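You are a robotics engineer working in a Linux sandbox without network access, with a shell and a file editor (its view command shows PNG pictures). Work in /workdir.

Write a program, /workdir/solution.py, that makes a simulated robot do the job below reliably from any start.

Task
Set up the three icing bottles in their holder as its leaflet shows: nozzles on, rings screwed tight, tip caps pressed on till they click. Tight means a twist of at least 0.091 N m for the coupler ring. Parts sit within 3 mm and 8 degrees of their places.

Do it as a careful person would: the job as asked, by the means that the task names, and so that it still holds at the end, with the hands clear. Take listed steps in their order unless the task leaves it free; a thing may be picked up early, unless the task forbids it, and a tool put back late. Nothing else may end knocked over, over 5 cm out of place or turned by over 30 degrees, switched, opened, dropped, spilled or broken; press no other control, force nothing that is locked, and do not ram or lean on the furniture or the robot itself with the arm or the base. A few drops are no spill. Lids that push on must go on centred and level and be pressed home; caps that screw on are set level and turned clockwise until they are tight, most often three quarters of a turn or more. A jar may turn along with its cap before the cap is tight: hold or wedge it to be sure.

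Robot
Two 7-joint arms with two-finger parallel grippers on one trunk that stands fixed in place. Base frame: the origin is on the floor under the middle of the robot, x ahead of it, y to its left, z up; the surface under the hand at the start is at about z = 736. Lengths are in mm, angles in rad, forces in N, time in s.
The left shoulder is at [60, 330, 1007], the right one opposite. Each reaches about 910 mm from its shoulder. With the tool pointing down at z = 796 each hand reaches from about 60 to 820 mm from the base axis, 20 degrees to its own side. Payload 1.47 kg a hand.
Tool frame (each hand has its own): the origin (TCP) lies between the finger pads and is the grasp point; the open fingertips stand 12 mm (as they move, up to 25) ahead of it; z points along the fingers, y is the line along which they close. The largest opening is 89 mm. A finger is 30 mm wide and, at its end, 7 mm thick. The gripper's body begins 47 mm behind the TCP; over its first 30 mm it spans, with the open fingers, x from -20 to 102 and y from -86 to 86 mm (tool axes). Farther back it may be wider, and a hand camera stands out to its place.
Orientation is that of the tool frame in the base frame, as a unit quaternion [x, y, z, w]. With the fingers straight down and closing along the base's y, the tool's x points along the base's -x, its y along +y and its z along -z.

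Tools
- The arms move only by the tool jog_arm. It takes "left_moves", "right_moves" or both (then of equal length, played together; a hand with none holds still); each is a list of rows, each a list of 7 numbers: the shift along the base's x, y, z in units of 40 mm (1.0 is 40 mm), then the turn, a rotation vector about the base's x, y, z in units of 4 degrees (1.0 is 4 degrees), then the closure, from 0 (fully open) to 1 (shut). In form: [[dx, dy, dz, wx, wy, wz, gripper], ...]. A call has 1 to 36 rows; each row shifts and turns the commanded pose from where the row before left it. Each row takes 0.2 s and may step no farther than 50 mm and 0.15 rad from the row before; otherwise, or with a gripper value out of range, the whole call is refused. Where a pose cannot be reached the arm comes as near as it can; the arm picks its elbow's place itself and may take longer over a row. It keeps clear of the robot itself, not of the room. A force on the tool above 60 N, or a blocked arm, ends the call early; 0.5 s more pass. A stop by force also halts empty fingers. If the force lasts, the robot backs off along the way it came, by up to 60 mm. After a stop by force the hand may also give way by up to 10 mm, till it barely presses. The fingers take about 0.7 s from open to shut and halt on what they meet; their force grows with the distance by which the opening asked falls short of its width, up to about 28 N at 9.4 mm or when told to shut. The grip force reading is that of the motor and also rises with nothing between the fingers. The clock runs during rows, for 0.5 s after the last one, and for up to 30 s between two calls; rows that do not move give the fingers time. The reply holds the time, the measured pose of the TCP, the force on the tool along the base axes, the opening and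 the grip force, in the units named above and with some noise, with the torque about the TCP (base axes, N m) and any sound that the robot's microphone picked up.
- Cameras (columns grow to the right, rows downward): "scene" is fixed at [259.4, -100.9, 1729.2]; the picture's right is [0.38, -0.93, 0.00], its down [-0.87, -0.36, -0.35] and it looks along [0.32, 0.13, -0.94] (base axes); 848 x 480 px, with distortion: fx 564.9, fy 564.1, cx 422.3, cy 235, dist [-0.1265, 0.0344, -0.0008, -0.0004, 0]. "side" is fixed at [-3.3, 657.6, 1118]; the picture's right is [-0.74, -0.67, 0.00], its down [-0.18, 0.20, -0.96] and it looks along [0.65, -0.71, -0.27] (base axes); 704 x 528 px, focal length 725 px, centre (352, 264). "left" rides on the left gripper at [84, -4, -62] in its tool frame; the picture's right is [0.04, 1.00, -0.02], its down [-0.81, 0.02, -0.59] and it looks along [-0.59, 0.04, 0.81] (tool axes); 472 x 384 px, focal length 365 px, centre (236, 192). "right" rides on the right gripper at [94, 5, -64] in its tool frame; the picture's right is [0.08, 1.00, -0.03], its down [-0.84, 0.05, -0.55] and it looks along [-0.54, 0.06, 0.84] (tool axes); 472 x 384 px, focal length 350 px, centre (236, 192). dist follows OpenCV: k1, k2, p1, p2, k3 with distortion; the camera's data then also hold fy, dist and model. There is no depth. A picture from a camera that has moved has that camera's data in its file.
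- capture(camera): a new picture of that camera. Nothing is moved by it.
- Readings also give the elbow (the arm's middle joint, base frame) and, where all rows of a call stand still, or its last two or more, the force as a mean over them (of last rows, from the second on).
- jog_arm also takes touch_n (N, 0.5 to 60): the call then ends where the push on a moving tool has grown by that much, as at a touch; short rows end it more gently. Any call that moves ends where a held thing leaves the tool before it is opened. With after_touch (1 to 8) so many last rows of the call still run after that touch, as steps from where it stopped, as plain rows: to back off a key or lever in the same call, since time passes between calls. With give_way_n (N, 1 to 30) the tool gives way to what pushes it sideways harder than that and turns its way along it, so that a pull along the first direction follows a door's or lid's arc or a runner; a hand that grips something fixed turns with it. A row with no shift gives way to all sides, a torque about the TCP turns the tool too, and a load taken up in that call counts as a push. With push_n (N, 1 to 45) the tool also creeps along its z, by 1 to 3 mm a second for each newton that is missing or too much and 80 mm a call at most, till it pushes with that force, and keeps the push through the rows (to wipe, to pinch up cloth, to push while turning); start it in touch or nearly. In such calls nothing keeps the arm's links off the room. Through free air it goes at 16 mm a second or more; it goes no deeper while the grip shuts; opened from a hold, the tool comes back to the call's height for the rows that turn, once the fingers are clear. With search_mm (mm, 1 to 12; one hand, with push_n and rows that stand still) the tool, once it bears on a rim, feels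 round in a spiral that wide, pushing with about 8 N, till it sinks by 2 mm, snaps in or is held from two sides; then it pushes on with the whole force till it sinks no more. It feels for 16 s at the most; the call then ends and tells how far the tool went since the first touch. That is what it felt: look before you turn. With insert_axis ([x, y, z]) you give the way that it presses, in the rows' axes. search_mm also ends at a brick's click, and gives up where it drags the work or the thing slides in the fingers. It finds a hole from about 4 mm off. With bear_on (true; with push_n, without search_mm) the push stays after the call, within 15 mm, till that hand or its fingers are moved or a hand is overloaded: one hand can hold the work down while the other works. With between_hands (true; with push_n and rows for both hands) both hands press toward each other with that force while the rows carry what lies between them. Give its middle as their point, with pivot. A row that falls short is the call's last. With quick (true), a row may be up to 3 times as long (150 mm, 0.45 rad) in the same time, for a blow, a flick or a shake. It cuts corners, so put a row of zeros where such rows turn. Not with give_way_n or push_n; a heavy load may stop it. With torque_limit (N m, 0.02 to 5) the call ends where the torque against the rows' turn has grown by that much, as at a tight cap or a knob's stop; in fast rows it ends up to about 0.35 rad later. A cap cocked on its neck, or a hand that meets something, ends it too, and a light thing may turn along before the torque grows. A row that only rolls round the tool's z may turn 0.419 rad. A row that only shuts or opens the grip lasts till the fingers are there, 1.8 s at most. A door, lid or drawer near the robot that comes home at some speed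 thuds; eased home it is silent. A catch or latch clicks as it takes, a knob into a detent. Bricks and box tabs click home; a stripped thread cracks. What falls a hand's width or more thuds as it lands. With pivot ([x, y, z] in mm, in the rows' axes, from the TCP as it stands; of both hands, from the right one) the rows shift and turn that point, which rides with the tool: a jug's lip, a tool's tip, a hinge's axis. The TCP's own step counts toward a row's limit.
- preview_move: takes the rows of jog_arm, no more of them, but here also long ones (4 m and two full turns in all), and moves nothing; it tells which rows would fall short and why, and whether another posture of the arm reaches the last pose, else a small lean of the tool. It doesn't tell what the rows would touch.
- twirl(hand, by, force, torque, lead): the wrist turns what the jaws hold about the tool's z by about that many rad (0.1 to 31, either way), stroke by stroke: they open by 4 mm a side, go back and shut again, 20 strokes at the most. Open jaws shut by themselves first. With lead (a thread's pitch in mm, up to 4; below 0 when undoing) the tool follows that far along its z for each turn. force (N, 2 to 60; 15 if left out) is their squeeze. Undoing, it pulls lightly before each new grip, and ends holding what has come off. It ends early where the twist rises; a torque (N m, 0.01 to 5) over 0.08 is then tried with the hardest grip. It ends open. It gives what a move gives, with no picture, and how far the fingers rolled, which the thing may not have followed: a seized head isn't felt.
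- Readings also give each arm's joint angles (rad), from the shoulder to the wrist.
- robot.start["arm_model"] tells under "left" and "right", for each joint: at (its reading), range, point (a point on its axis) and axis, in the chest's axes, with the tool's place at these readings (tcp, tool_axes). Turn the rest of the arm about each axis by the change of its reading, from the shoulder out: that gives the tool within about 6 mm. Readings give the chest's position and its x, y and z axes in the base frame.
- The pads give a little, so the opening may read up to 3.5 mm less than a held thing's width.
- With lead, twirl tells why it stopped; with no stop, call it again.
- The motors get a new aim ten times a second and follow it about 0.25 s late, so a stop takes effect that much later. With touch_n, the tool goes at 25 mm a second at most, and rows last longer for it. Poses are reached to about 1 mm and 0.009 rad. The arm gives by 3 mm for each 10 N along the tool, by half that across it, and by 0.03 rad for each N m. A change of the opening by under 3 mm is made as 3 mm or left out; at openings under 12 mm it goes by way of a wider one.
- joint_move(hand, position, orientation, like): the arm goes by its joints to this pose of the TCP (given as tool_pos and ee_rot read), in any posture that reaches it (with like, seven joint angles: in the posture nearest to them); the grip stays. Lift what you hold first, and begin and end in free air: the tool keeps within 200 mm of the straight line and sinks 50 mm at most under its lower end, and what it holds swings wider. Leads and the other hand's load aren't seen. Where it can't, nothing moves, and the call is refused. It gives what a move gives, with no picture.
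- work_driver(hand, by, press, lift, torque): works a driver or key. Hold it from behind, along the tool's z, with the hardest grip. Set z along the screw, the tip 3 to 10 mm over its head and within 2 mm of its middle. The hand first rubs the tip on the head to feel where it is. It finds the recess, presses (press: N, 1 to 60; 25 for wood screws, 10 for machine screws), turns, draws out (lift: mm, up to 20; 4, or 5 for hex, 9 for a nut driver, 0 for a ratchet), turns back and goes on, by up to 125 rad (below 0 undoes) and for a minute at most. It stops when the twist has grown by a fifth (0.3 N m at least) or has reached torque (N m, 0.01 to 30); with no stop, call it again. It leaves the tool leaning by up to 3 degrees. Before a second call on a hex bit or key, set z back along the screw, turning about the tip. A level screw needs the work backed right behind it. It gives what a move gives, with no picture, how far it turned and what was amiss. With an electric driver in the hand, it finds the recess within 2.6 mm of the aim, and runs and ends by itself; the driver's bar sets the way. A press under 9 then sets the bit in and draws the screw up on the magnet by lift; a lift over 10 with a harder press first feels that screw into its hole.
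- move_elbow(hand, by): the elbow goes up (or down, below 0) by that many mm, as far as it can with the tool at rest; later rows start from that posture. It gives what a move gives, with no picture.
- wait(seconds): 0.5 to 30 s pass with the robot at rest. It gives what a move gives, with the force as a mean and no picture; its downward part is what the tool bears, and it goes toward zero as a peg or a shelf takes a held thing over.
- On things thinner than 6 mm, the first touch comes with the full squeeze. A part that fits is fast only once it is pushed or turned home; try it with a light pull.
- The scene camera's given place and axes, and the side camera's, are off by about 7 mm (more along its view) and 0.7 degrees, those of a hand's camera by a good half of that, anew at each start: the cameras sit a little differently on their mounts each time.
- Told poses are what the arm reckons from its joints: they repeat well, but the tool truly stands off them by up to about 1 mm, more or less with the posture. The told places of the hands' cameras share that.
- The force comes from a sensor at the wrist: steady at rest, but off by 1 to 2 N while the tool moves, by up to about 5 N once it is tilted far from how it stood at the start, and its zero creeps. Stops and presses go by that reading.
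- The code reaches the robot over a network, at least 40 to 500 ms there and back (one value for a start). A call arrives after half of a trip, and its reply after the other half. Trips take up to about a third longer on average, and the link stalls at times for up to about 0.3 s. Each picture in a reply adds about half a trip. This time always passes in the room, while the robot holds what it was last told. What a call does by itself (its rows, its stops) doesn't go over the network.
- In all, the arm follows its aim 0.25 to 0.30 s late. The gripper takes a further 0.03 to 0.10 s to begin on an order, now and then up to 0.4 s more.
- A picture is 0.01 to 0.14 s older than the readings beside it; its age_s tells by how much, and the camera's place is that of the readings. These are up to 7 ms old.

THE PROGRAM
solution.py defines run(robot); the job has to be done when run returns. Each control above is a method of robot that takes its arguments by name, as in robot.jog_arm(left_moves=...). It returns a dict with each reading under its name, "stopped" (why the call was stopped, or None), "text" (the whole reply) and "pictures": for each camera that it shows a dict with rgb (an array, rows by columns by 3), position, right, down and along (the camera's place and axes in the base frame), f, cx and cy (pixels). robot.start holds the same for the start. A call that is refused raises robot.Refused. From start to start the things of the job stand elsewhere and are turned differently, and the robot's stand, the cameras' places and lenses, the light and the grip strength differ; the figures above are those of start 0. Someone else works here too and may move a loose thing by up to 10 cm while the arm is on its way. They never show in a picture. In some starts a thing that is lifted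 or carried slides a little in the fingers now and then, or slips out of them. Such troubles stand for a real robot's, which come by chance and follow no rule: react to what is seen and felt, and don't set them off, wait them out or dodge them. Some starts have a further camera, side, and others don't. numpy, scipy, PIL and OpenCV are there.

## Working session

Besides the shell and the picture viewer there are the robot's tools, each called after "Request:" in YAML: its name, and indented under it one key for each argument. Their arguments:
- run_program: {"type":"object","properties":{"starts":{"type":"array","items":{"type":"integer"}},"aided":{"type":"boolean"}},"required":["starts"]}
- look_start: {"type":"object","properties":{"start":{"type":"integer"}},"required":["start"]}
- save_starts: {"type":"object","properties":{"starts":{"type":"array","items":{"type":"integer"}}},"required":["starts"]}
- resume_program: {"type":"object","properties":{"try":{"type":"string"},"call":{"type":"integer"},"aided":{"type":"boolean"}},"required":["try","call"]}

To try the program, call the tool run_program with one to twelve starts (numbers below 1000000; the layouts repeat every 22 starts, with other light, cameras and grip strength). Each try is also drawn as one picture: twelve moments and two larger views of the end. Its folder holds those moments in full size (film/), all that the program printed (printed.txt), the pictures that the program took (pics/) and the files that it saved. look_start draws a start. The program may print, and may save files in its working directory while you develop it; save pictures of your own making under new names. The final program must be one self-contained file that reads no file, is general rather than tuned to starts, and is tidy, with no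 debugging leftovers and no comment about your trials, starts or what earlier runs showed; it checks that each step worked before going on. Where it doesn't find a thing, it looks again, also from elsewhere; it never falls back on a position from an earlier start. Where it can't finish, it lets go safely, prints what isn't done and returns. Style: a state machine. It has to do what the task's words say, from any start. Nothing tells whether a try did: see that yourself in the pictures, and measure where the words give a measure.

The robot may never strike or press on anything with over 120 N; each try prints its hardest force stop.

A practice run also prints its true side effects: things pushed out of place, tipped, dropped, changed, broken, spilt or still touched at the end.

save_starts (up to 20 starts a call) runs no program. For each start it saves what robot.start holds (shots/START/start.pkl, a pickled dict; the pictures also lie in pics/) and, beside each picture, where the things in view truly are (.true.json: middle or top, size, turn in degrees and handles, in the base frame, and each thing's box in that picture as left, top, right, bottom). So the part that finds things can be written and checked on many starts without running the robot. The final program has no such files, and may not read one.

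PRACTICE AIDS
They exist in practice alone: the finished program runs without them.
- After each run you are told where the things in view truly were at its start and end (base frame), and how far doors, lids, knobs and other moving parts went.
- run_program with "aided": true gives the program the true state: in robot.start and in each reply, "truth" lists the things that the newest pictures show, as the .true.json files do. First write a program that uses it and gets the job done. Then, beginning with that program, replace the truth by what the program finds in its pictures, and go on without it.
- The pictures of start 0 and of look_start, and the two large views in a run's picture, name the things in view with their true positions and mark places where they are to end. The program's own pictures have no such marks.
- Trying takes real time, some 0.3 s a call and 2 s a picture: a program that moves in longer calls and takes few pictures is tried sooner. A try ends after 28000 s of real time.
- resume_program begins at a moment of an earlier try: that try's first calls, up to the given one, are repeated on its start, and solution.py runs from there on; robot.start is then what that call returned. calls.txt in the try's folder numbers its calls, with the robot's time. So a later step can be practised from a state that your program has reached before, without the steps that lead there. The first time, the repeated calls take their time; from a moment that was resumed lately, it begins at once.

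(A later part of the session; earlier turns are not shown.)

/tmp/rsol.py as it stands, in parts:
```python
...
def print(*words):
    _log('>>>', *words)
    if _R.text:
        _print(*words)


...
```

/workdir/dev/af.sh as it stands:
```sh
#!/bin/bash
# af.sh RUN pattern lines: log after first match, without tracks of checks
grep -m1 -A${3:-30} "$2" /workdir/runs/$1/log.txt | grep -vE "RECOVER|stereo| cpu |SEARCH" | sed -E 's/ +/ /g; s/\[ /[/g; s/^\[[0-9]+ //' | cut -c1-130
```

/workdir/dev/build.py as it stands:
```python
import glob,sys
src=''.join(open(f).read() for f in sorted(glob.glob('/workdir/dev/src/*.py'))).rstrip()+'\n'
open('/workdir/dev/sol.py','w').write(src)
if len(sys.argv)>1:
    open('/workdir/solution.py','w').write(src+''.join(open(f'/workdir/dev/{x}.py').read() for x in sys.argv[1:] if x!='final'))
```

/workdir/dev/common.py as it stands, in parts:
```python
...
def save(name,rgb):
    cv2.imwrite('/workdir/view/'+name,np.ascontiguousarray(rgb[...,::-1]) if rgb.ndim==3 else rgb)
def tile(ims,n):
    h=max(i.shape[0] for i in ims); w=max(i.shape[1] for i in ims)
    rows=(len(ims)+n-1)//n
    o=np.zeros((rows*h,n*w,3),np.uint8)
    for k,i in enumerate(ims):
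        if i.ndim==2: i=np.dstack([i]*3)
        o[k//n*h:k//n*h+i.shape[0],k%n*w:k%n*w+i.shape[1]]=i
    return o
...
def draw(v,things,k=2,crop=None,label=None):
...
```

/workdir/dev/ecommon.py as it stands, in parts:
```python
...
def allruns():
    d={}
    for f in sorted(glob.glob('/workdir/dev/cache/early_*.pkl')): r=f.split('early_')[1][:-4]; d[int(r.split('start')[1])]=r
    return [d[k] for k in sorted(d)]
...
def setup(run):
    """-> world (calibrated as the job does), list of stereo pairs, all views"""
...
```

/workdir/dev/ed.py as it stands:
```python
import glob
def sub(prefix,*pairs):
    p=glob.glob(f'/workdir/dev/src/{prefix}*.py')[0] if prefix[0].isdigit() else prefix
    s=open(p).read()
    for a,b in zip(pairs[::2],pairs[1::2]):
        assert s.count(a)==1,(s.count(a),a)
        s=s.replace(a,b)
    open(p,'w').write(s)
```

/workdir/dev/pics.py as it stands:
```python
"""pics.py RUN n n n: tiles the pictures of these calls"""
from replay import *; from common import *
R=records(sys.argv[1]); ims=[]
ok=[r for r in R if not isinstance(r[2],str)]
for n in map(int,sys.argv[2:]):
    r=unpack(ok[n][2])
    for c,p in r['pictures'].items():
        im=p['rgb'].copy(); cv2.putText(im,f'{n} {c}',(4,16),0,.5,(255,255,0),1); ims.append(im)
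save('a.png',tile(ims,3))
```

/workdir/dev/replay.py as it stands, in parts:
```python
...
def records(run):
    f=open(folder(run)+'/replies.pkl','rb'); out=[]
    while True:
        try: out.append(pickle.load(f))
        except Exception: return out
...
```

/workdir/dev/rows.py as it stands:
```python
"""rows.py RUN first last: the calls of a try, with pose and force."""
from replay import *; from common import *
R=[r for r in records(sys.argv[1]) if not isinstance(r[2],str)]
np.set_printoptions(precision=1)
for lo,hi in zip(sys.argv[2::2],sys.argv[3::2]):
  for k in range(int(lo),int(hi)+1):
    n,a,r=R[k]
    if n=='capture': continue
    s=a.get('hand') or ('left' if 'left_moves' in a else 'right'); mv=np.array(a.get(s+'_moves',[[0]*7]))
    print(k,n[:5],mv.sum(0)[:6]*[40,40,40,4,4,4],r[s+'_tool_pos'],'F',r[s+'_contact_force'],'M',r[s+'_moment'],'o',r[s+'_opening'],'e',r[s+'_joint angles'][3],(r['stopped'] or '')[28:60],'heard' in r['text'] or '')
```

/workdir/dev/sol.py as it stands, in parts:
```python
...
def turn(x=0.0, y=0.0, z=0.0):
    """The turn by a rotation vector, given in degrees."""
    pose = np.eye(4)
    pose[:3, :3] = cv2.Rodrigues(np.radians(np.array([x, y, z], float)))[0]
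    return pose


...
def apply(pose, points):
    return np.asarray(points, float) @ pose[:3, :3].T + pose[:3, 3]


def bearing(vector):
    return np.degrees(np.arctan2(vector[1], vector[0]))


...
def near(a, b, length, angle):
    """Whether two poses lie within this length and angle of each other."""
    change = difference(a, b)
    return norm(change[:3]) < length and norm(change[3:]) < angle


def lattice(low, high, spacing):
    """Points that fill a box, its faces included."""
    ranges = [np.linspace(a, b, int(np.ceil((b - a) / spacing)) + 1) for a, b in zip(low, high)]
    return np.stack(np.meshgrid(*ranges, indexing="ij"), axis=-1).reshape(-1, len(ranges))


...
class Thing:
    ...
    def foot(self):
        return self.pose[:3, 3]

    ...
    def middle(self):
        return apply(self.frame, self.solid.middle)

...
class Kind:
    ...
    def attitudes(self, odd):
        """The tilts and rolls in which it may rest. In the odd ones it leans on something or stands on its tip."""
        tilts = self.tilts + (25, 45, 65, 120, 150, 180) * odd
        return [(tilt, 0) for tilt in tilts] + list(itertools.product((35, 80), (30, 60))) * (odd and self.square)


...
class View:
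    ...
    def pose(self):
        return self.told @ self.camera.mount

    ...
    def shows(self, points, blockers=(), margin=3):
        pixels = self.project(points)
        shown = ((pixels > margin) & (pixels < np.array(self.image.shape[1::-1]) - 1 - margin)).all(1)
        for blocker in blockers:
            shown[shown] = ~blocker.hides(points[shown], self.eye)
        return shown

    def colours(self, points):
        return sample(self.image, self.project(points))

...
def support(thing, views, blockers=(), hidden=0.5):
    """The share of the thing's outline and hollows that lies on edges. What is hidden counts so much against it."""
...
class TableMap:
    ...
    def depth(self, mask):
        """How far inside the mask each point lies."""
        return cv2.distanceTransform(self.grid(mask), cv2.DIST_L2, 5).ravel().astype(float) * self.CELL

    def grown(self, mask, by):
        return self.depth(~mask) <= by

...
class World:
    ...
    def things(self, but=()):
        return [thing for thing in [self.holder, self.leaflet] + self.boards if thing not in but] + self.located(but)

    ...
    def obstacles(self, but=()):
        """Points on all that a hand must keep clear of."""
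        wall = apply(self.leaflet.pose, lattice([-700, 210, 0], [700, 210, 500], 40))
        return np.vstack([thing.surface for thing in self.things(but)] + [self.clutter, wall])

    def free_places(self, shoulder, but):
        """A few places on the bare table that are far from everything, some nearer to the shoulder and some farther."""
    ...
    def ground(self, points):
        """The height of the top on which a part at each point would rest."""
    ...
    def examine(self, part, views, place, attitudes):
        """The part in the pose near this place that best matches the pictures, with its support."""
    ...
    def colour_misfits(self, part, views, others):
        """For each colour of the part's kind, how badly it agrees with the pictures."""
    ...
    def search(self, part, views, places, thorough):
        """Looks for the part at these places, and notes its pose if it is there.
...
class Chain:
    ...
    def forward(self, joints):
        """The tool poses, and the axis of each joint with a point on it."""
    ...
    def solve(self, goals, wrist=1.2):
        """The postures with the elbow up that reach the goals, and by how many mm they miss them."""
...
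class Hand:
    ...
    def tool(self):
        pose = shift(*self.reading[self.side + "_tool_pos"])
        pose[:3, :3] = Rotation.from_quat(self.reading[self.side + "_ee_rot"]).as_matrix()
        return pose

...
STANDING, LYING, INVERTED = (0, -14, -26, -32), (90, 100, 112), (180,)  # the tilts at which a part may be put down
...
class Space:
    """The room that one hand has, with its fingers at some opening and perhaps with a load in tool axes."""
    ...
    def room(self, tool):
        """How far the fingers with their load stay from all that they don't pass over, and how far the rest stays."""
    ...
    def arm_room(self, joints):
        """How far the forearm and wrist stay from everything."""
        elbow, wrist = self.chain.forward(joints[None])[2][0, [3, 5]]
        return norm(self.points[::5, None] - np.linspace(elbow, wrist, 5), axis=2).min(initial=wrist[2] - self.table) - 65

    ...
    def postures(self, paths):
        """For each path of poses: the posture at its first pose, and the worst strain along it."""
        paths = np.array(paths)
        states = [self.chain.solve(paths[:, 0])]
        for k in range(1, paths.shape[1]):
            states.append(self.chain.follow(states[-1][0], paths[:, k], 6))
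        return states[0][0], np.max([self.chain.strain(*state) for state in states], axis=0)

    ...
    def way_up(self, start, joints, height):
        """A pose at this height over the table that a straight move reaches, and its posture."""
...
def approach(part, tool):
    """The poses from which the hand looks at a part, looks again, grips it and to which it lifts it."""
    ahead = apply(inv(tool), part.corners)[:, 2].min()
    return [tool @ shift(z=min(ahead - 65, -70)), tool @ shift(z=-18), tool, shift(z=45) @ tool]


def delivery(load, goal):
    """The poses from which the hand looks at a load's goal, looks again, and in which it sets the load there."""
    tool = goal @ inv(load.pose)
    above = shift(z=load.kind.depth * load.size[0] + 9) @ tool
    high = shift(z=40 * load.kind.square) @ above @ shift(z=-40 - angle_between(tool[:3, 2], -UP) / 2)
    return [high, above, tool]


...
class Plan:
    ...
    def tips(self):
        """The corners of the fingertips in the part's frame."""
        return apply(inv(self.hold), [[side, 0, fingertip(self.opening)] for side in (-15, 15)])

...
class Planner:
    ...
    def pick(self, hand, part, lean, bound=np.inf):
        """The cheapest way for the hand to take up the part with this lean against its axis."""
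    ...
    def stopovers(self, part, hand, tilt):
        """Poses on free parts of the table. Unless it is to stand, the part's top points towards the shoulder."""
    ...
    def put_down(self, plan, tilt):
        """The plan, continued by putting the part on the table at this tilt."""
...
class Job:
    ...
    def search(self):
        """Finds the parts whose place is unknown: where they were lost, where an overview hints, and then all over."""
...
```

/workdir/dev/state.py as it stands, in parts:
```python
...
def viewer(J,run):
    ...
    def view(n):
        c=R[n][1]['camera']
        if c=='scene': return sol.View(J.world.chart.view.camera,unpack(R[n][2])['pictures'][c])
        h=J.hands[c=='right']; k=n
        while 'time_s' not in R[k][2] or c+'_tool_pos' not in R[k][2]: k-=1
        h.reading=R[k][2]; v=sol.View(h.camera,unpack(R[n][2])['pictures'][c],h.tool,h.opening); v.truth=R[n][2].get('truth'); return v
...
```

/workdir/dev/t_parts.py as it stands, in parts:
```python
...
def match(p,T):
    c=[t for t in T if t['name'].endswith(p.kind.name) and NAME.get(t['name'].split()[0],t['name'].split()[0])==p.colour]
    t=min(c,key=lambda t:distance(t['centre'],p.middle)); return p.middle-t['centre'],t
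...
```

```bash
cd /workdir/dev; cat > joints.py <<'EOF'
"""joints.py RUN first last: the calls with joint angles and elbow."""
from replay import *; from common import *
R=[r for r in records(sys.argv[1]) if not isinstance(r[2],str)]
np.set_printoptions(precision=2,suppress=True)
for lo,hi in zip(sys.argv[2::2],sys.argv[3::2]):
  for k in range(int(lo),int(hi)+1):
    n,a,r=R[k]
    if n=='capture': continue
    s=a.get('hand') or ('left' if 'left_moves' in a else 'right')
    print(k,n[:3],f"t{r['time_s']:.1f}",np.int32(r[s+'_tool_pos']),np.array(r[s+'_joint angles']),'F',np.int32(r[s+'_contact_force']),*(['->',np.int32(a['position']),np.array(a['like'])] if 'like' in a else []),'STOP'*bool(r['stopped']))
EOF
python3 joints.py 021_start38 215 228 | sed -E 's/ +/ /g'; ls ../runs/021_start38/film
```

```text
215 jog t422.7 [ 245 -822 948] [-1.15 0. -0.04 2.21 -0.13 0.6 1.24] F [0 0 0] 
217 joi t426.0 [ 345 -752 933] [-0.99 -0.07 0.1 2.4 -1.28 0.47 1.08] F [0 0 0] -> [ 344 -752 933] [-0.89 -0.06 0. 2.4 -1.28 0.47 1.08] 
218 jog t427.4 [ 344 -752 933] [-0.99 -0.07 0.1 2.4 -1.28 0.47 1.08] F [0 0 0] 
220 joi t431.6 [ 302 -847 917] [-1.07 0.26 0.02 1.94 -0.39 0.79 1.08] F [0 0 1] -> [ 292 -871 889] [-1.21 0.52 -0. 1.56 0.16 1.13 0.89] STOP
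221 jog t432.8 [ 304 -843 917] [-1.08 0.26 0.03 1.92 -0.35 0.82 1.06] F [0 4 0] 
222 joi t434.4 [ 321 -844 921] [-1.06 0.27 0.02 1.89 -0.26 0.81 1.11] F [0 2 1] -> [ 292 -871 889] [-1.21 0.52 -0. 1.56 0.16 1.13 0.89] STOP
223 jog t435.6 [ 322 -841 919] [-1.07 0.28 0.03 1.88 -0.23 0.83 1.09] F [0 5 1] 
224 joi t437.5 [ 344 -855 918] [-1. 0.4 -0.01 1.69 -0.24 0.97 1.48] F [ 0 1 -2] -> [ 309 -882 889] [-1.18 0.82 0. 1.03 0.07 1.57 1.58] STOP
225 jog t438.7 [ 347 -852 920] [-1.01 0.4 0. 1.67 -0.21 1. 1.45] F [1 4 0] 
226 jog t440.4 [ 343 -851 911] [-1.03 0.36 0. 1.77 -0.19 0.87 1.38] F [0 0 0] STOP
227 jog t441.5 [ 345 -849 916] [-1.04 0.36 0.01 1.75 -0.16 0.91 1.35] F [ 0 3 -1] 
228 joi t443.2 [ 343 -848 917] [-1.03 0.36 0. 1.76 -0.16 0.9 1.34] F [0 1 0] -> [ 255 -916 913] [-1.3 0.61 0. 1.33 0.14 1.27 0.83] STOP
00_0s.png
01_47s.png
02_81s.png
03_153s.png
04_218s.png
05_339s.png
06_475s.png
07_682s.png
08_798s.png
09_987s.png
10_1157s.png
11_1372s.png
```

```bash
cd /workdir/dev; python3 pics.py 021_start38 216 219; grep -E "#(20[89]|21[0-9])\]" ../runs/021_start38/log.txt | cut -c1-120; python3 - <<'EOF'
import cv2,numpy as np
a=cv2.imread('/workdir/view/a.png'); b=cv2.imread('/workdir/runs/021_start38/film/06_475s.png'); c=cv2.imread('/workdir/shots/38/pics/000_scene.png'); print(a.shape,b.shape,c is not None and c.shape)
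f=lambda i,h:cv2.resize(i,(int(i.shape[1]*h/i.shape[0]),h))
top=np.hstack([f(b,400),f(c,400)]); a=a[:,:944]; w=max(top.shape[1],a.shape[1])
cv2.imwrite('/workdir/view/b.png',np.vstack([np.pad(x,((0,0),(0,w-x.shape[1]),(0,0))) for x in (top,a)]))
EOF
```

```text
[410 #208]   touch 4 left [  0.1   0.2 -49.7] F [-0.2  0.   0.2]
[415 #211] SEARCH
[427 #219]   stereo [ 312.  -852.   744.8]
[427 #219]   found silver nozzle 0.71 err [ 0.2 -0.2  0. ] tilt 102/103 doubtful
[427 #219] STUDY
(384, 1416, 3) (400, 640, 3) (480, 848, 3)
```

View /workdir/view/b.png

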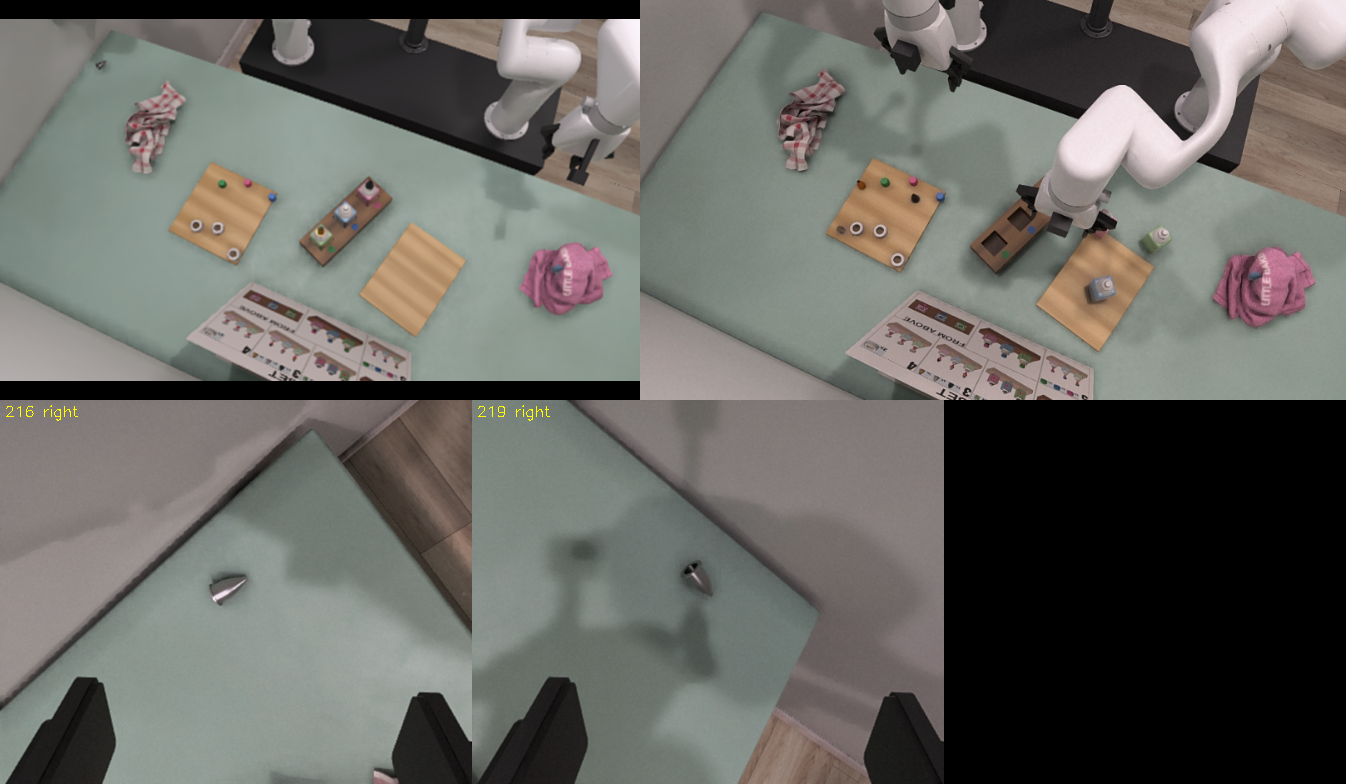

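```bash
cd /workdir/dev; cat > t30.py <<'EOF'
from ecommon import *
ims=[]
for run in allruns():
    if int(run.split('start')[1])>24: continue
    W,_,V=setup(run); c=W.chart; im=np.clip(c.view.colours(c.points),0,255)*c.view.shows(c.points)[:,None]
    im[c.top&(c.depth(c.top)<9)]=(255,255,0); im=im.reshape(*c.shape,3).astype(np.uint8)
    P=W.obstacles([W.leaflet]); P=P[P[:,2]>W.table+300]
    for x,y,_ in P: cv2.circle(im,(int((y+860)/4),int((x-160)/4)),2,(255,0,0),-1)
    for sh in (-330,330):
        for x,y,_ in W.free_places(np.array([60,sh,1007]),[]): cv2.circle(im,(int((y+860)/4),int((x-160)/4)),4,(0,0,255),-1)
    im=cv2.resize(np.ascontiguousarray(im[::-1,::-1]),None,fx=.8,fy=.8,interpolation=cv2.INTER_AREA); cv2.putText(im,run.split('start')[1],(2,14),0,.5,(255,255,255),1); ims.append(np.pad(im,((2,2),(2,2),(0,0))))
save('a.png',tile(ims,4))
EOF
python3 t30.py
```

```text
(no output)
```

View /workdir/view/a.png

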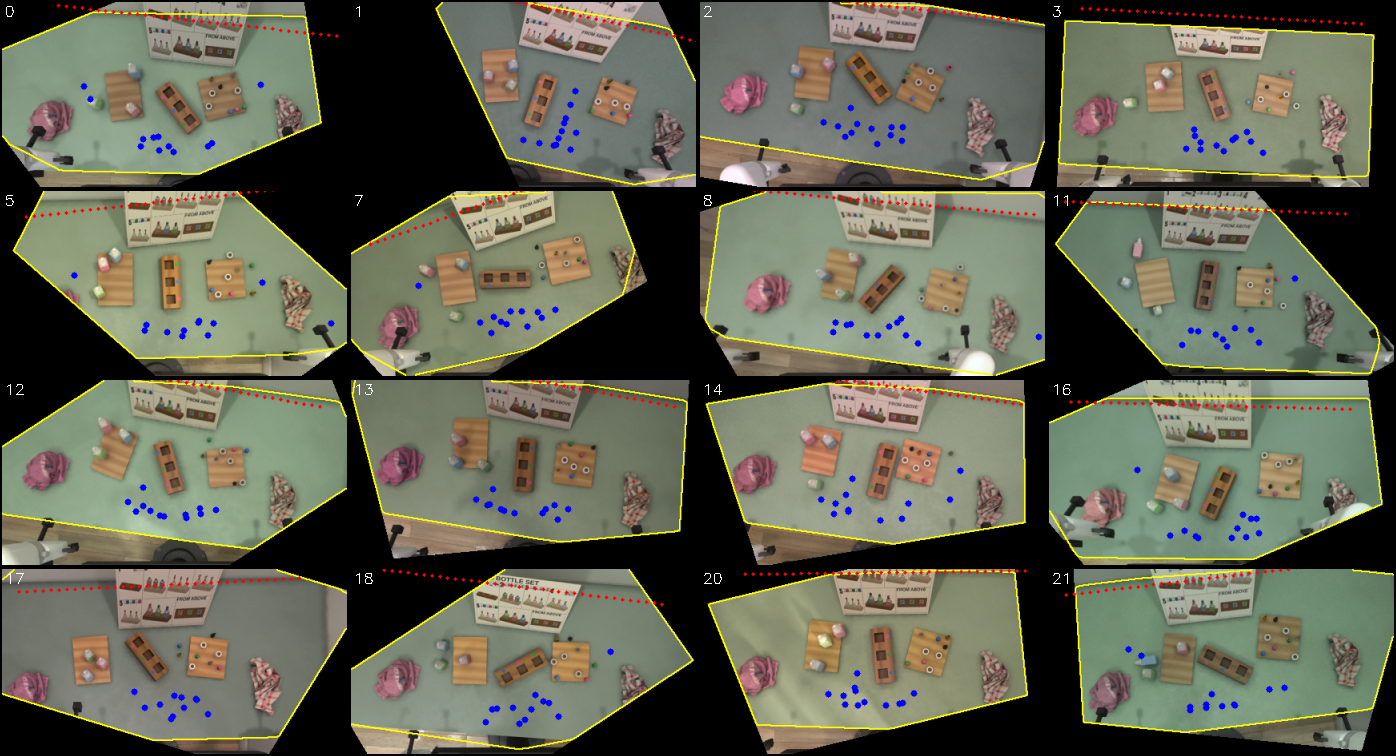

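```bash
cd /workdir/dev; cat > t31.py <<'EOF'
from ecommon import *
for run in allruns():
    W,_,V=setup(run); T=[t for v in V for t in v.truth]; L=inv(W.leaflet.pose)
    P=apply(L,[t['centre'] for t in T if t['name'].split()[-1] in('bottle','nozzle','ring','cap')])
    f=lambda n:[int(apply(L,t['centre'])[0]) for t in T if n in t['name']][:1]
    print(run[9:],int(P[:,0].min()),int(P[:,0].max()),f('towel'),f('shirt'),int(W.leaflet.foot[1]),end=' | ')
EOF
python3 t31.py
```

```text
0 -441 277 [505] [-660] -90 | 1 -317 399 [604] [-567] -180 | 2 -347 388 [567] [-603] 1 | 3 -414 395 [579] [-591] 12 | 5 -372 393 [584] [-583] 22 | 7 -462 277 [468] [-696] 37 | 8 -291 361 [589] [-581] -88 | 11 -373 403 [577] [-593] 90 | 12 -318 386 [595] [-575] 1 | 13 -309 339 [587] [-584] -26 | 14 -312 385 [601] [-569] -20 | 16 -240 443 [663] [-507] 61 | 17 -369 275 [497] [-674] 68 | 18 -351 403 [611] [-557] 28 | 20 -328 305 [530] [-640] -66 | 21 -334 426 [642] [-528] 57 | 26 -357 302 [491] [-678] -89 | 33 -371 405 [579] [-591] 90 | 
```

```bash
cd /workdir/dev; python3 - <<'EOF'
import ed
ed.sub('45','''        wall = apply(self.leaflet.pose, lattice([-700, 210, 0], [700, 210, 500], 40))
        return np.vstack([thing.surface for thing in self.things(but)] + [self.clutter, wall])
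''','''        return np.vstack([thing.surface for thing in self.things(but)] + [self.clutter, apply(self.leaflet.pose, WALLS)])
''','''        places = chart.points[chart.depth(chart.top) > 110][::7]
''','''        places = chart.points[(chart.depth(chart.top) > 110) & self.within_walls(250)][::7]
''','''    def is_open(self, points):''','''    def within_walls(self, margin):
        """Which points of the chart lie at least so far from the walls."""
        across, ahead, _ = apply(inv(self.leaflet.pose), self.chart.points).T
        return (abs(across) < WALLS[:, 0].max() - margin) & (ahead < WALLS[:, 1].max() - margin)

    def is_open(self, points):''','''        before_wall = apply(inv(self.leaflet.pose), chart.points)[:, 1] < 150
        self.open_ground = (chart.depth(chart.top) > 40) & before_wall & ~chart.grown(unknown, 24)
''','''        self.open_ground = (chart.depth(chart.top) > 40) & self.within_walls(60) & ~chart.grown(unknown, 24)
''')
ed.sub('20','''[210, 193, 0]]])], spacing=6)
''','''[210, 193, 0]]])], spacing=6)
WALLS = np.vstack([lattice([-770, 210, 0], [770, 210, 500], 40)]  # where walls may stand, in the leaflet's frame
                  + [lattice([side, -1000, 0], [side, 210, 500], 40) for side in (-770, 770)])
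''')
ed.sub('55','''        self.aim, self.mishaps = self.rest, []  # the pose last travelled to, and those after which something went wrong
''','''        self.aim, self.mishaps = self.rest, []  # the pose last travelled to, and those after which something went wrong
        self.knocks = []                        # the poses in which it met something in what seemed free air
''','''        if stop or not near(self.tool, goal, 12, 6):
''','''        if stop and "left the tool" not in stop:
            self.knocks.append(self.tool)
        if stop or not near(self.tool, goal, 12, 6):
''')
ed.sub('60','''        return 3 * max(5 - finger_room, 0) ** 2 + 0.1 * max(22 - hand_room, 0) ** 2 + 12 * mishaps
''','''        knocks = sum(near(tools[0], knock, 100, 180) for knock in self.hand.knocks)
        return 3 * max(5 - finger_room, 0) ** 2 + 0.1 * max(22 - hand_room, 0) ** 2 + 12 * mishaps + 200 * knocks
''')
ed.sub('70','''                state = self.recover if self.world and self.setbacks < (40 if self.sockets else 5) else self.finish
''','''                hopeful = self.setbacks < (40 if self.sockets else 5) and len(self.hand.knocks) < 3
                state = self.recover if self.world and hopeful else self.finish
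''')
EOF
python3 build.py; ./af.sh 021_start22 "on purpose" 60 | grep -v track | cut -c1-100
```

```text
#182] >>> take: dropped the silver nozzle on purpose from 67
#192] found silver nozzle 0.54 err [0. 0.1 -0.1] tilt 102/103 doubtful
#192] STUDY
#203] found silver nozzle 0.68 err [0.6 0.4 0.2] tilt 102/103 doubtful
#203] TAKE silver nozzle right lean -110 cost 31 socket 1 stopover
#212] PUT_ASIDE
#213] load 0.63 by [-2.3 0.3 1.5 0. 0. 0.1] err [0.1 -1.6 -1.5] tilt 102/103 open 21.2
#217] touch 4 left [0.1 0. -49.3] F [0.4 -0.1 0.8]
#228] found silver nozzle 0.55 err [-0.2 0.1 0.1] tilt 102/103 doubtful
#228] STUDY
#239] found silver nozzle 0.61 err [0.1 -0.3 -0. ] tilt 102/103 doubtful
#239] TAKE silver nozzle right lean -100 cost 3 socket 1 stopover
#250] PUT_ASIDE
#251] load 0.81 by [0.1 -0.1 -0. -0.1 0.1 -0.4] err [0.1 0.2 0. ] tilt 102/103 open 17.6
#253] touch 4 left [-0.9 -0. -50.2] F [0.8 0.3 0. ]
#273] found silver nozzle 0.58 err [-0.3 -0. 0.1] tilt 102/103 doubtful
#273] STUDY
#284] found silver nozzle 0.61 err [-0.1 0. -0. ] tilt 102/103 doubtful
#284] TAKE silver nozzle right lean -100 cost 3 socket 1 stopover
#295] PUT_ASIDE
#296] load 0.82 by [1. 0.2 -0.1 0. 0.3 0.2] err [0.6 -0.2 0.1] tilt 102/102 open 17.2
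#298] touch 4 left [0.5 0.4 -50.3] F [0.3 0.2 0.8]
#309] found silver nozzle 0.50 err [-0.1 0.6 0.1] tilt 102/103 doubtful
#309] STUDY
#320] found silver nozzle 0.58 err [-0.1 0.4 -0.2] tilt 102/103 doubtful
#320] TAKE silver nozzle right lean -100 cost 4 socket 1 stopover
#331] PUT_ASIDE
#332] load 0.88 by [0.7 -0. 0.1 -0.1 -0.2 -0.4] err [0.1 0.1 -0.5] tilt 102/102 open 17.2
#334] touch 4 left [-0.1 0.7 -49.8] F [0.4 0.4 0.1]
#354] found silver nozzle 0.56 err [-0.2 -0.3 0.1] tilt 102/103 doubtful
#354] STUDY
#365] found silver nozzle 0.59 err [-0.1 -0.3 -0. ] tilt 102/103 doubtful
#365] TAKE silver nozzle right lean -100 cost 3 socket 1 stopover
#376] PUT_ASIDE
```

```bash
cd /workdir/dev; python3 joints.py 021_start22 249 256 | sed -E 's/ +/ /g'; python3 rows.py 021_start22 252 255 | cut -c1-120; grep -B3 -m2 "no free way" ../runs/021_start22/log.txt | cut -c1-110; cat > t32.py <<'EOF'
from state import *; from sol import *
np.set_printoptions(precision=2,suppress=True)
run='021_start22'; J=state(run,251); W=J.world; P=J.planner; plan=J.plan
print(plan.hold, plan.tips, plan.lean, W.scale)
for tilt in STANDING+LYING:
    q=P.put_down(plan,tilt); print(tilt,q and (round(q.cost),q.stopover[:3,3],q.stopover[:3,2],(q.stopover@inv(plan.hold))[:3,2]))
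print(plan.stopover[:3,2:].T)
EOF
python3 t32.py
```

```text
250 jog t489.6 [ 430 -399 808] [-0.2 -0.03 0.02 2.61 0. 0.53 -0.04] F [0 0 0] 
252 jog t493.5 [ 431 -395 806] [-0.2 0.1 0.02 2.4 -0. 0.82 0.01] F [0 0 0] 
253 jog t497.0 [ 432 -395 766] [-0.19 0.2 0.02 2.43 -0.01 0.69 0.01] F [0 0 0] STOP
254 jog t498.2 [ 432 -395 766] [-0.19 0.2 0.02 2.43 -0.01 0.69 0.01] F [0 0 0] 
255 jog t499.7 [ 438 -397 806] [-0.19 0.12 0.02 2.39 -0.01 0.81 0.01] F [0 0 0] 
256 jog t501.5 [ 438 -397 876] [-0.19 -0.03 0.02 2.33 -0. 1.02 0. ] F [0 0 0] 
252 jog_a [ 1.   3.2 -1.8  2.  11.9 -1.6] [431.8, -395.7, 806.8] F [0.8, 0.2, -0.1] M [-0.01, 0.13, 0.03] o 17.6 e 2.405
253 jog_a [  0.   -0.2 -90.1   0.1  -0.4  -0.3] [432.7, -395.9, 766.9] F [0.8, 0.3, 0.0] M [-0.02, 0.11, 0.03] o 17.6 e 
254 jog_a [0. 0. 0. 0. 0. 0.] [432.6, -395.9, 766.9] F [0.8, 0.4, 0.1] M [-0.03, 0.1, 0.03] o 30.4 e 2.426  
255 jog_a [ 6.8 -1.1 39.4  0.   0.   0. ] [438.7, -397.0, 806.7] F [0.7, 0.2, -0.1] M [-0.01, 0.09, 0.02] o 30.4 e 2.389
[767 #394] STUDY
[787 #405]   found silver nozzle 0.74 err [-0.2 -0.3 -0.4] tilt 101/103 doubtful
[787 #405] TAKE silver nozzle right lean 90 cost 72 socket 1 
[796 #408] >>> take: the right hand has no free way
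[796 #408] RECOVER
[797 #409] TAKE silver nozzle right lean 90 cost 84 socket 1 
[797 #409] >>> take: the right hand has no free way
end of record
[[ 0.2  0.  -1.  19.7]
 [ 0.   1.   0.  -0.1]
 [ 1.  -0.   0.2 16.7]
 [ 0.   0.   0.   1. ]] [[ 1.1 -0.2 35.5]
 [ 6.4  0.   6. ]] -100 0.9983457350596441
0 None
-14 None
-26 None
-32 None
90 (3, array([ 448. , -403. ,  746.7]), array([-1. ,  0.2,  0. ]), array([-0.2,  0. , -1. ]))
100 (6, array([ 447.8, -403. ,  746.7]), array([-1. ,  0.2, -0.2]), array([-0.,  0., -1.]))
112 (19, array([442.2,  87.2, 749.9]), array([-0.6, -0.7, -0.4]), array([ 0.1,  0.2, -1. ]))
[[  -1.     0.2    0. ]
 [ 668.1 -438.9  746.7]]
```

```bash
cd /workdir/dev; cat > t32.py <<'EOF'
from state import *; from sol import *
np.set_printoptions(precision=1,suppress=True)
run='021_start22'; J=state(run,251); W=J.world; P=J.planner; p=J.plan.part; h=J.plan.hand
print(p.middle,p.axis,p.tilt)
for lean in (65,78,90,95,100,-78,-90,-95):
    plan=P.pick(h,p,lean); print(lean,plan and (round(plan.cost),plan.tips.ravel()))
    if not plan: continue
    for tilt in STANDING[1:]:
        q=P.put_down(plan,tilt)
        gripped = turn(z=-bearing(plan.hold[1, :3]) + 90)
        goals = [pose @ gripped for pose in P.stopovers(p,h, tilt)]; goals = [g for g in goals if (g @ inv(plan.hold))[2, 2] < -0.15]
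        S=Space(h,W,plan.opening,but=[p])
        if goals: print('   ',tilt,q and round(q.cost),len(goals),np.array([W.table-apply(goals[0],plan.tips)[:,2].min(),max(S.room(g@inv(plan.hold))[1] for g in goals),S.postures([delivery(plan.load,g) for g in goals])[1].min()]))
EOF
python3 t32.py
```

```text
[ 434.9 -400.2  743.9] [-1.   0.1 -0.2] 101.58744179653216
65 None
78 None
90 None
95 None
100 None
-78 None
-90 (7, array([ 1.3,  0. , 33.5,  1.3,  0. ,  3.5]))
    -14 None 42 [ -5.8 -79.5   3.3]
    -26 None 42 [ -7.5 -52.4   3.6]
    -32 None 42 [ -8.2 -37.9   3.8]
-95 (3, array([-0.1, -0. , 34.2,  2.6,  0. ,  4.3]))
    -14 None 42 [ -6.2 -88.5   3.1]
    -26 None 42 [ -7.6 -63.2   3.5]
    -32 None 42 [ -8.2 -49.4   3.7]
```

```bash
cd /workdir/dev; cat > t33.py <<'EOF'
from state import *; from sol import *
np.set_printoptions(precision=2,suppress=True)
run='021_start22'; J=state(run,408); W=J.world; P=J.planner; plan=J.plan; p=plan.part; h=plan.hand
goal=approach(p,p.pose@inv(plan.hold))[0]; S=Space(h,W,plan.opening); q=h.chain.solve(goal[None])[0][0]
print(h.tool[:3,3],h.joints,goal[:3,3],goal[:3,2],q)
for height in (160,260,390):
    top,a=S.way_up(h.tool,h.joints,height); g,b=S.way_up(goal,q,height); print(height,top[:3,3],g[:3,3],b)
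    post=np.linspace(a,b,12); T=h.chain.forward(post)[0]
    print([(*np.int32(S.room(t)).tolist(),int(S.arm_room(j))) for t,j in zip(T,post)])
EOF
python3 t33.py
```

```text
end of record
[ 280.1 -399.6 1007.8] [-0.3 -0.9 -0.   2.6 -0.   1.4 -0.3] [410.7  59.7 834.1] [ 0.1  0.1 -1. ] [ 0.2  0.3  0.6  2.2 -0.4  0.5 -2.9]
160 [ 280.1 -399.6 1007.8] [410.7  59.7 834.1] [ 0.2  0.3  0.6  2.2 -0.4  0.5 -2.9]
[(99, 286, 363), (99, 279, 384), (99, 270, 404), (99, 259, 403), (99, 246, 368), (99, 231, 332), (99, 214, 296), (99, 51, 261), (21, 36, 230), (-1, 21, 203), (50, 26, 184), (99, 70, 175)]
260 [ 280.1 -399.6 1007.8] [410.7  59.7 834.1] [ 0.2  0.3  0.6  2.2 -0.4  0.5 -2.9]
[(99, 286, 363), (99, 279, 384), (99, 270, 404), (99, 259, 403), (99, 246, 368), (99, 231, 332), (99, 214, 296), (99, 51, 261), (21, 36, 230), (-1, 21, 203), (50, 26, 184), (99, 70, 175)]
390 [ 280.1 -399.6 1125.6] [410.7  59.7 834.1] [ 0.2  0.3  0.6  2.2 -0.4  0.5 -2.9]
[(99, 403, 385), (99, 385, 399), (99, 364, 406), (99, 341, 404), (99, 316, 405), (99, 289, 369), (99, 260, 325), (99, 227, 283), (99, 58, 244), (-2, 35, 211), (48, 28, 187), (99, 70, 175)]
```

```bash
cd /workdir/dev; python3 - <<'EOF'
import ed
ed.sub('60','''        if finger_room < -1 or hand_room < 6 or too_close or self.arm_room(joints) < 10:
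            return np.inf
        mishaps = sum(near(tools[0], mishap, 50, 30) for mishap in self.hand.mishaps)
''','''        mishaps = sum(near(tools[0], mishap, 50, 30) for mishap in self.hand.mishaps)
        if finger_room < -1 or hand_room < 6 or too_close or mishaps > 2 or self.arm_room(joints) < 10:
            return np.inf
''','''Unless it is to stand, the part's top points towards the shoulder."""
        poses = []
''','''Unless it is to stand, the part's top points half towards the shoulder."""
        poses, yaws = [], (-75, -60, -45, 45, 60, 75) if tilt in LYING else range(-60, 61, 20)
''','for yaw in range(-60, 61, 20) for spin','for yaw in yaws for spin')
EOF
python3 build.py; ./af.sh 021_start28 "dropped the silver" 14 | cut -c1-100
```

```text
#196] >>> take: dropped the silver nozzle on purpose from 74
#215] found silver nozzle 0.48 err [-0.6 -0.5 0.1] tilt 102/103 doubtful
#215] STUDY
#226] >>> study: the silver nozzle is not where it seemed to be
#233] found silver nozzle 0.52 err [-0.7 -0.4 0.1] tilt 102/103 doubtful
#233] STUDY
#244] >>> study: the silver nozzle is not where it seemed to be
```

```bash
cd /workdir/dev; cat > t34.py <<'EOF'
from state import *; from sol import *
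np.set_printoptions(precision=2,suppress=True)
run='021_start28'; J=state(run,218); V=viewer(J,run); W=J.world
p=[p for p in W.parts if str(p)=='silver nozzle'][0]
vs=[V(n) for n,c in V.shots if 210<=n<=226 and c!='scene']; t=[t for t in vs[0].truth if t['name'].startswith('writing')][0]
place=np.append(p.middle[:2],W.ground(p.middle[None])); print(len(vs),place,t['centre'])
for th in (False,True):
    s,f=W.examine(p,vs[2:],place,p.kind.attitudes(th)); print(th,s,f.middle-t['centre'],f.tilt,W.colour_misfits(f,vs[2:],[]))
print([round(support(p,[v]),2) for v in vs],[round(v.grain,2) for v in vs])
save('a.png',tile([draw(v,x,k=3,crop=(p.middle,45)) for x in ([],[p]) for v in vs],5))
EOF
python3 t34.py
```

```text
end of record
5 [ 586.4 -315.5  745. ] [587.0, -315.0, 753.0]
False 0.44056841556694576 [-0.1 -0.1  0.2] 101.79480980922345 {'gold': np.float64(17.86616263580191), 'black': np.float64(13.511076200954886), 'silver': np.float64(2.3858523755448116)}
True 0.44056841556694576 [-0.1 -0.1  0.2] 101.79480980922345 {'gold': np.float64(17.86616263580191), 'black': np.float64(13.511076200954886), 'silver': np.float64(2.3858523755448116)}
[np.float64(0.61), np.float64(0.36), np.float64(0.25), np.float64(0.4), np.float64(0.48)] [1.91, 1.8, 1.85, 1.91, 1.82]
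```

View /workdir/view/a.png

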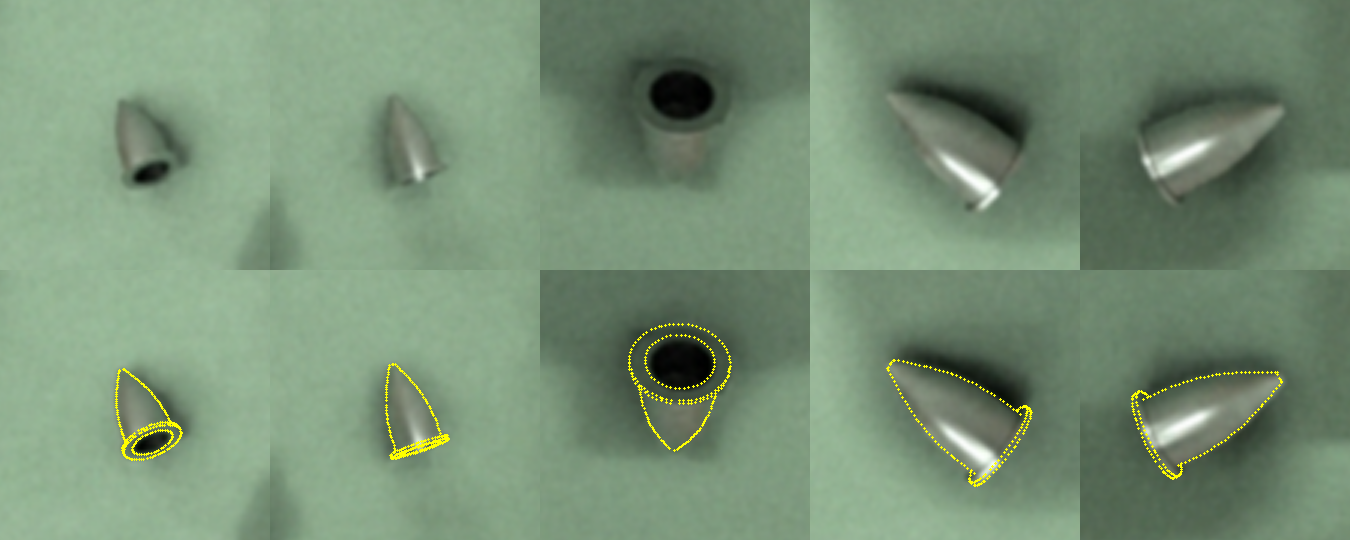

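```bash
cd /workdir/dev; cat > scores.py <<'EOF'
import glob,re,sys,numpy as np,collections
ok=collections.defaultdict(list); bad=collections.defaultdict(list)
for f in sorted(g for a in sys.argv[1:] for g in glob.glob(f'/workdir/runs/{a}/log.txt')):
    st=''
    for l in open(f):
        m=re.match(r'\[\d+ #(\d+)\] ([A-Z_]+)',l)
        if m: st=m[2]; continue
        m=re.search(r'(track|found) ([a-z ]+?) (\d\.\d+) .*err \[([^\]]*)\]',l)
        if m:
            e=np.linalg.norm(np.array(m[4].split(),float)); n=m[2] if 'silver' in m[2] else m[2].split()[-1]
            (ok if e<5 else bad)[st,n].append(float(m[3]) if e<5 else (float(m[3]),int(e)))
for k in sorted(ok): print(*k,len(ok[k]),sorted(ok[k])[:5],'BAD',sorted(bad[k])[::-1][:7])
EOF
python3 scores.py '01[5-9]*' '02*'
```

```text
CALIBRATE base 22 [0.38, 0.43, 0.49, 0.51, 0.51] BAD [(0.87, 5), (0.78, 7), (0.77, 7), (0.76, 6), (0.73, 5), (0.72, 7), (0.71, 6)]
CHECK base 1 [0.72] BAD []
CHECK bottle 113 [0.73, 0.77, 0.77, 0.8, 0.81] BAD []
CHECK cap 215 [0.71, 0.83, 0.83, 0.83, 0.83] BAD []
CHECK nozzle 69 [0.38, 0.69, 0.69, 0.71, 0.72] BAD []
CHECK ring 203 [0.37, 0.37, 0.47, 0.48, 0.48] BAD []
CHECK silver nozzle 35 [0.64, 0.69, 0.71, 0.73, 0.76] BAD []
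CLICK base 18 [0.59, 0.64, 0.65, 0.67, 0.7] BAD []
PUT_ON base 642 [0.31, 0.56, 0.59, 0.59, 0.61] BAD [(0.92, 5), (0.86, 5)]
PUT_ON bottle 211 [0.0, 0.65, 0.71, 0.71, 0.72] BAD []
RELOCATE base 2 [0.8, 0.95] BAD []
SCREW base 106 [0.58, 0.59, 0.62, 0.63, 0.63] BAD []
SEARCH bottle 144 [0.31, 0.35, 0.36, 0.5, 0.53] BAD [(0.58, 31)]
SEARCH cap 135 [0.41, 0.51, 0.55, 0.57, 0.59] BAD [(0.68, 17), (0.63, 10), (0.62, 10), (0.61, 18), (0.61, 18), (0.61, 17), (0.61, 16)]
SEARCH nozzle 145 [0.31, 0.4, 0.43, 0.44, 0.5] BAD []
SEARCH ring 153 [0.49, 0.5, 0.55, 0.55, 0.56] BAD []
SEARCH silver nozzle 72 [0.37, 0.4, 0.47, 0.48, 0.5] BAD []
STUDY bottle 22 [0.47, 0.49, 0.55, 0.55, 0.56] BAD []
STUDY cap 14 [0.38, 0.38, 0.43, 0.46, 0.49] BAD []
STUDY nozzle 60 [0.35, 0.45, 0.45, 0.47, 0.48] BAD []
STUDY ring 28 [0.33, 0.36, 0.37, 0.37, 0.4] BAD []
STUDY silver nozzle 14 [0.25, 0.55, 0.57, 0.58, 0.58] BAD []
TAKE bottle 269 [0.52, 0.59, 0.63, 0.67, 0.7] BAD [(0.2, 75)]
TAKE cap 241 [0.29, 0.38, 0.7, 0.72, 0.73] BAD [(0.11, 57)]
TAKE nozzle 208 [0.53, 0.55, 0.59, 0.6, 0.6] BAD [(0.24, 56), (0.03, 52), (0.0, 59)]
TAKE ring 245 [0.52, 0.6, 0.62, 0.66, 0.67] BAD [(0.1, 74), (0.01, 62), (0.0, 60)]
TAKE silver nozzle 103 [0.22, 0.29, 0.37, 0.4, 0.43] BAD [(0.17, 94)]
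```

```bash
cd /workdir/dev; grep -H "found .* cap 0.6" ../runs/01[5-9]*/log.txt ../runs/02*/log.txt | grep -E "[ \[-]1[0-9]\.[0-9 ]" | cut -c9-130 | head -8; grep -H -A1 -E "track .* cap 0\.(29|38)|track .* ring 0\.37|track base 0.31|bottle 0.00|nozzle 0.38" ../runs/01[5-9]*/log.txt ../runs/02*/log.txt | sed -E 's/ +/ /g' | cut -c9-160; sed -n 305,325p src/70_job.py
```

```text
017_start12/log.txt:[1019 #530]   found green cap 0.61 err [ -2.4   7.3 -15.7] tilt 25/0 doubtful
017_start12/log.txt:[1088 #563]   found green cap 0.61 err [ -2.7   6.6 -15. ] tilt 25/0 doubtful
017_start12/log.txt:[1327 #680]   found green cap 0.61 err [  4.9  -4.1 -17.1] tilt 65/0 doubtful
017_start12/log.txt:[1502 #766]   found green cap 0.68 err [  6.   -4.5 -15.8] tilt 25/0 doubtful
017_start12/log.txt:[1772 #898]   found green cap 0.61 err [  4.9  -3.9 -17.1] tilt 65/0 doubtful
017_start12/log.txt:[2001 #1010]   found green cap 0.60 err [  3.5   4.1 -12.5] tilt 1/0 doubtful
017_start12/log.txt:[2137 #1076]   found green cap 0.60 err [  5.3  -4.1 -17.6] tilt 65/0 doubtful
015_start11/log.txt:[366 #220] track base 0.31 by [ 0.2 0.1 -0. 0. 0. -0. ] err [-0.1 -1. 0.3] tilt 0/0
015_start11/log.txt-[366 #220] >>> put_on: the holder is not where it was

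016_start21/log.txt:[274 #148] track green bottle 0.00 by [ 0.2 -0.4 -0. 0. 0. 0. ] err [-0.7 0.1 -0.1] tilt 0/0
016_start21/log.txt-[274 #148] >>> put_on: the holder is not where it was

017_start14/log.txt:[286 #162] track gold nozzle 0.38 by [ 0.4 -0.2 -0. -0.4 -0.1 -0. ] err [ 0.7 -1.6 0.7] tilt 0/0
017_start14/log.txt-[286 #162] TAKE silver nozzle right lean 0 cost 0 socket 1 

017_start7/log.txt:[461 #260] track white ring 0.37 by [-1.7 -0.5 0.1 0.2 -0.8 -0.1] err [-0.5 -0.1 0.3] tilt 1/0
017_start7/log.txt-[461 #260] SCREW

019_start37/log.txt:[473 #272] track white ring 0.37 by [-1.3 1.4 0.1 -0.4 -0.6 0. ] err [ 0.3 1.4 -1.9] tilt 1/0
019_start37/log.txt-[473 #272] TAKE white ring right lean 12 cost 18 socket 1 

020_start22/log.txt:[1563 #768] track green cap 0.38 by [-0.9 -0.8 0. -0. 0. -0. ] err [-1.6 -1.3 -3.9] tilt 0/116
020_start22/log.txt:[1567 #770] track green cap 0.29 by [ 0.1 -0.3 -0.1 0. 0. -0. ] err [-1.5 -1.6 -4. ] tilt 0/116
020_start22/log.txt-[1567 #770] >>> take: the green cap is not where it was
        self.note_seated()
        hand.move(above)
        hand.move(high)
        return self.check

    def check(self):
        """Makes sure that the socket's top part sits in its place. Looks again from elsewhere before it doubts that."""
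        socket, part = self.socket, self.socket.stack[-1]
        length, angle = (8, 16) if socket.stage == Stage.SCREW else (4, 7)  # a loose ring may hang on the nozzle's flange
        for again in (False, True):
            views = self.stereo(part.middle) if again else [self.hand.look()]
            if again:
                self.find_base(socket, views)
            score, found = track(part, views, freedom((3, 3, 1 + 3 * again), (4, 4, 3)), self.world.blockers([part]), 4)
            if score > 0.33 and distance(found.middle, part.middle) < length and found.tilt < angle:
                return self.choose
        socket.pop()
        if score > 0.5:
            part.pose = found.pose
        else:
            self.forget(part)
```

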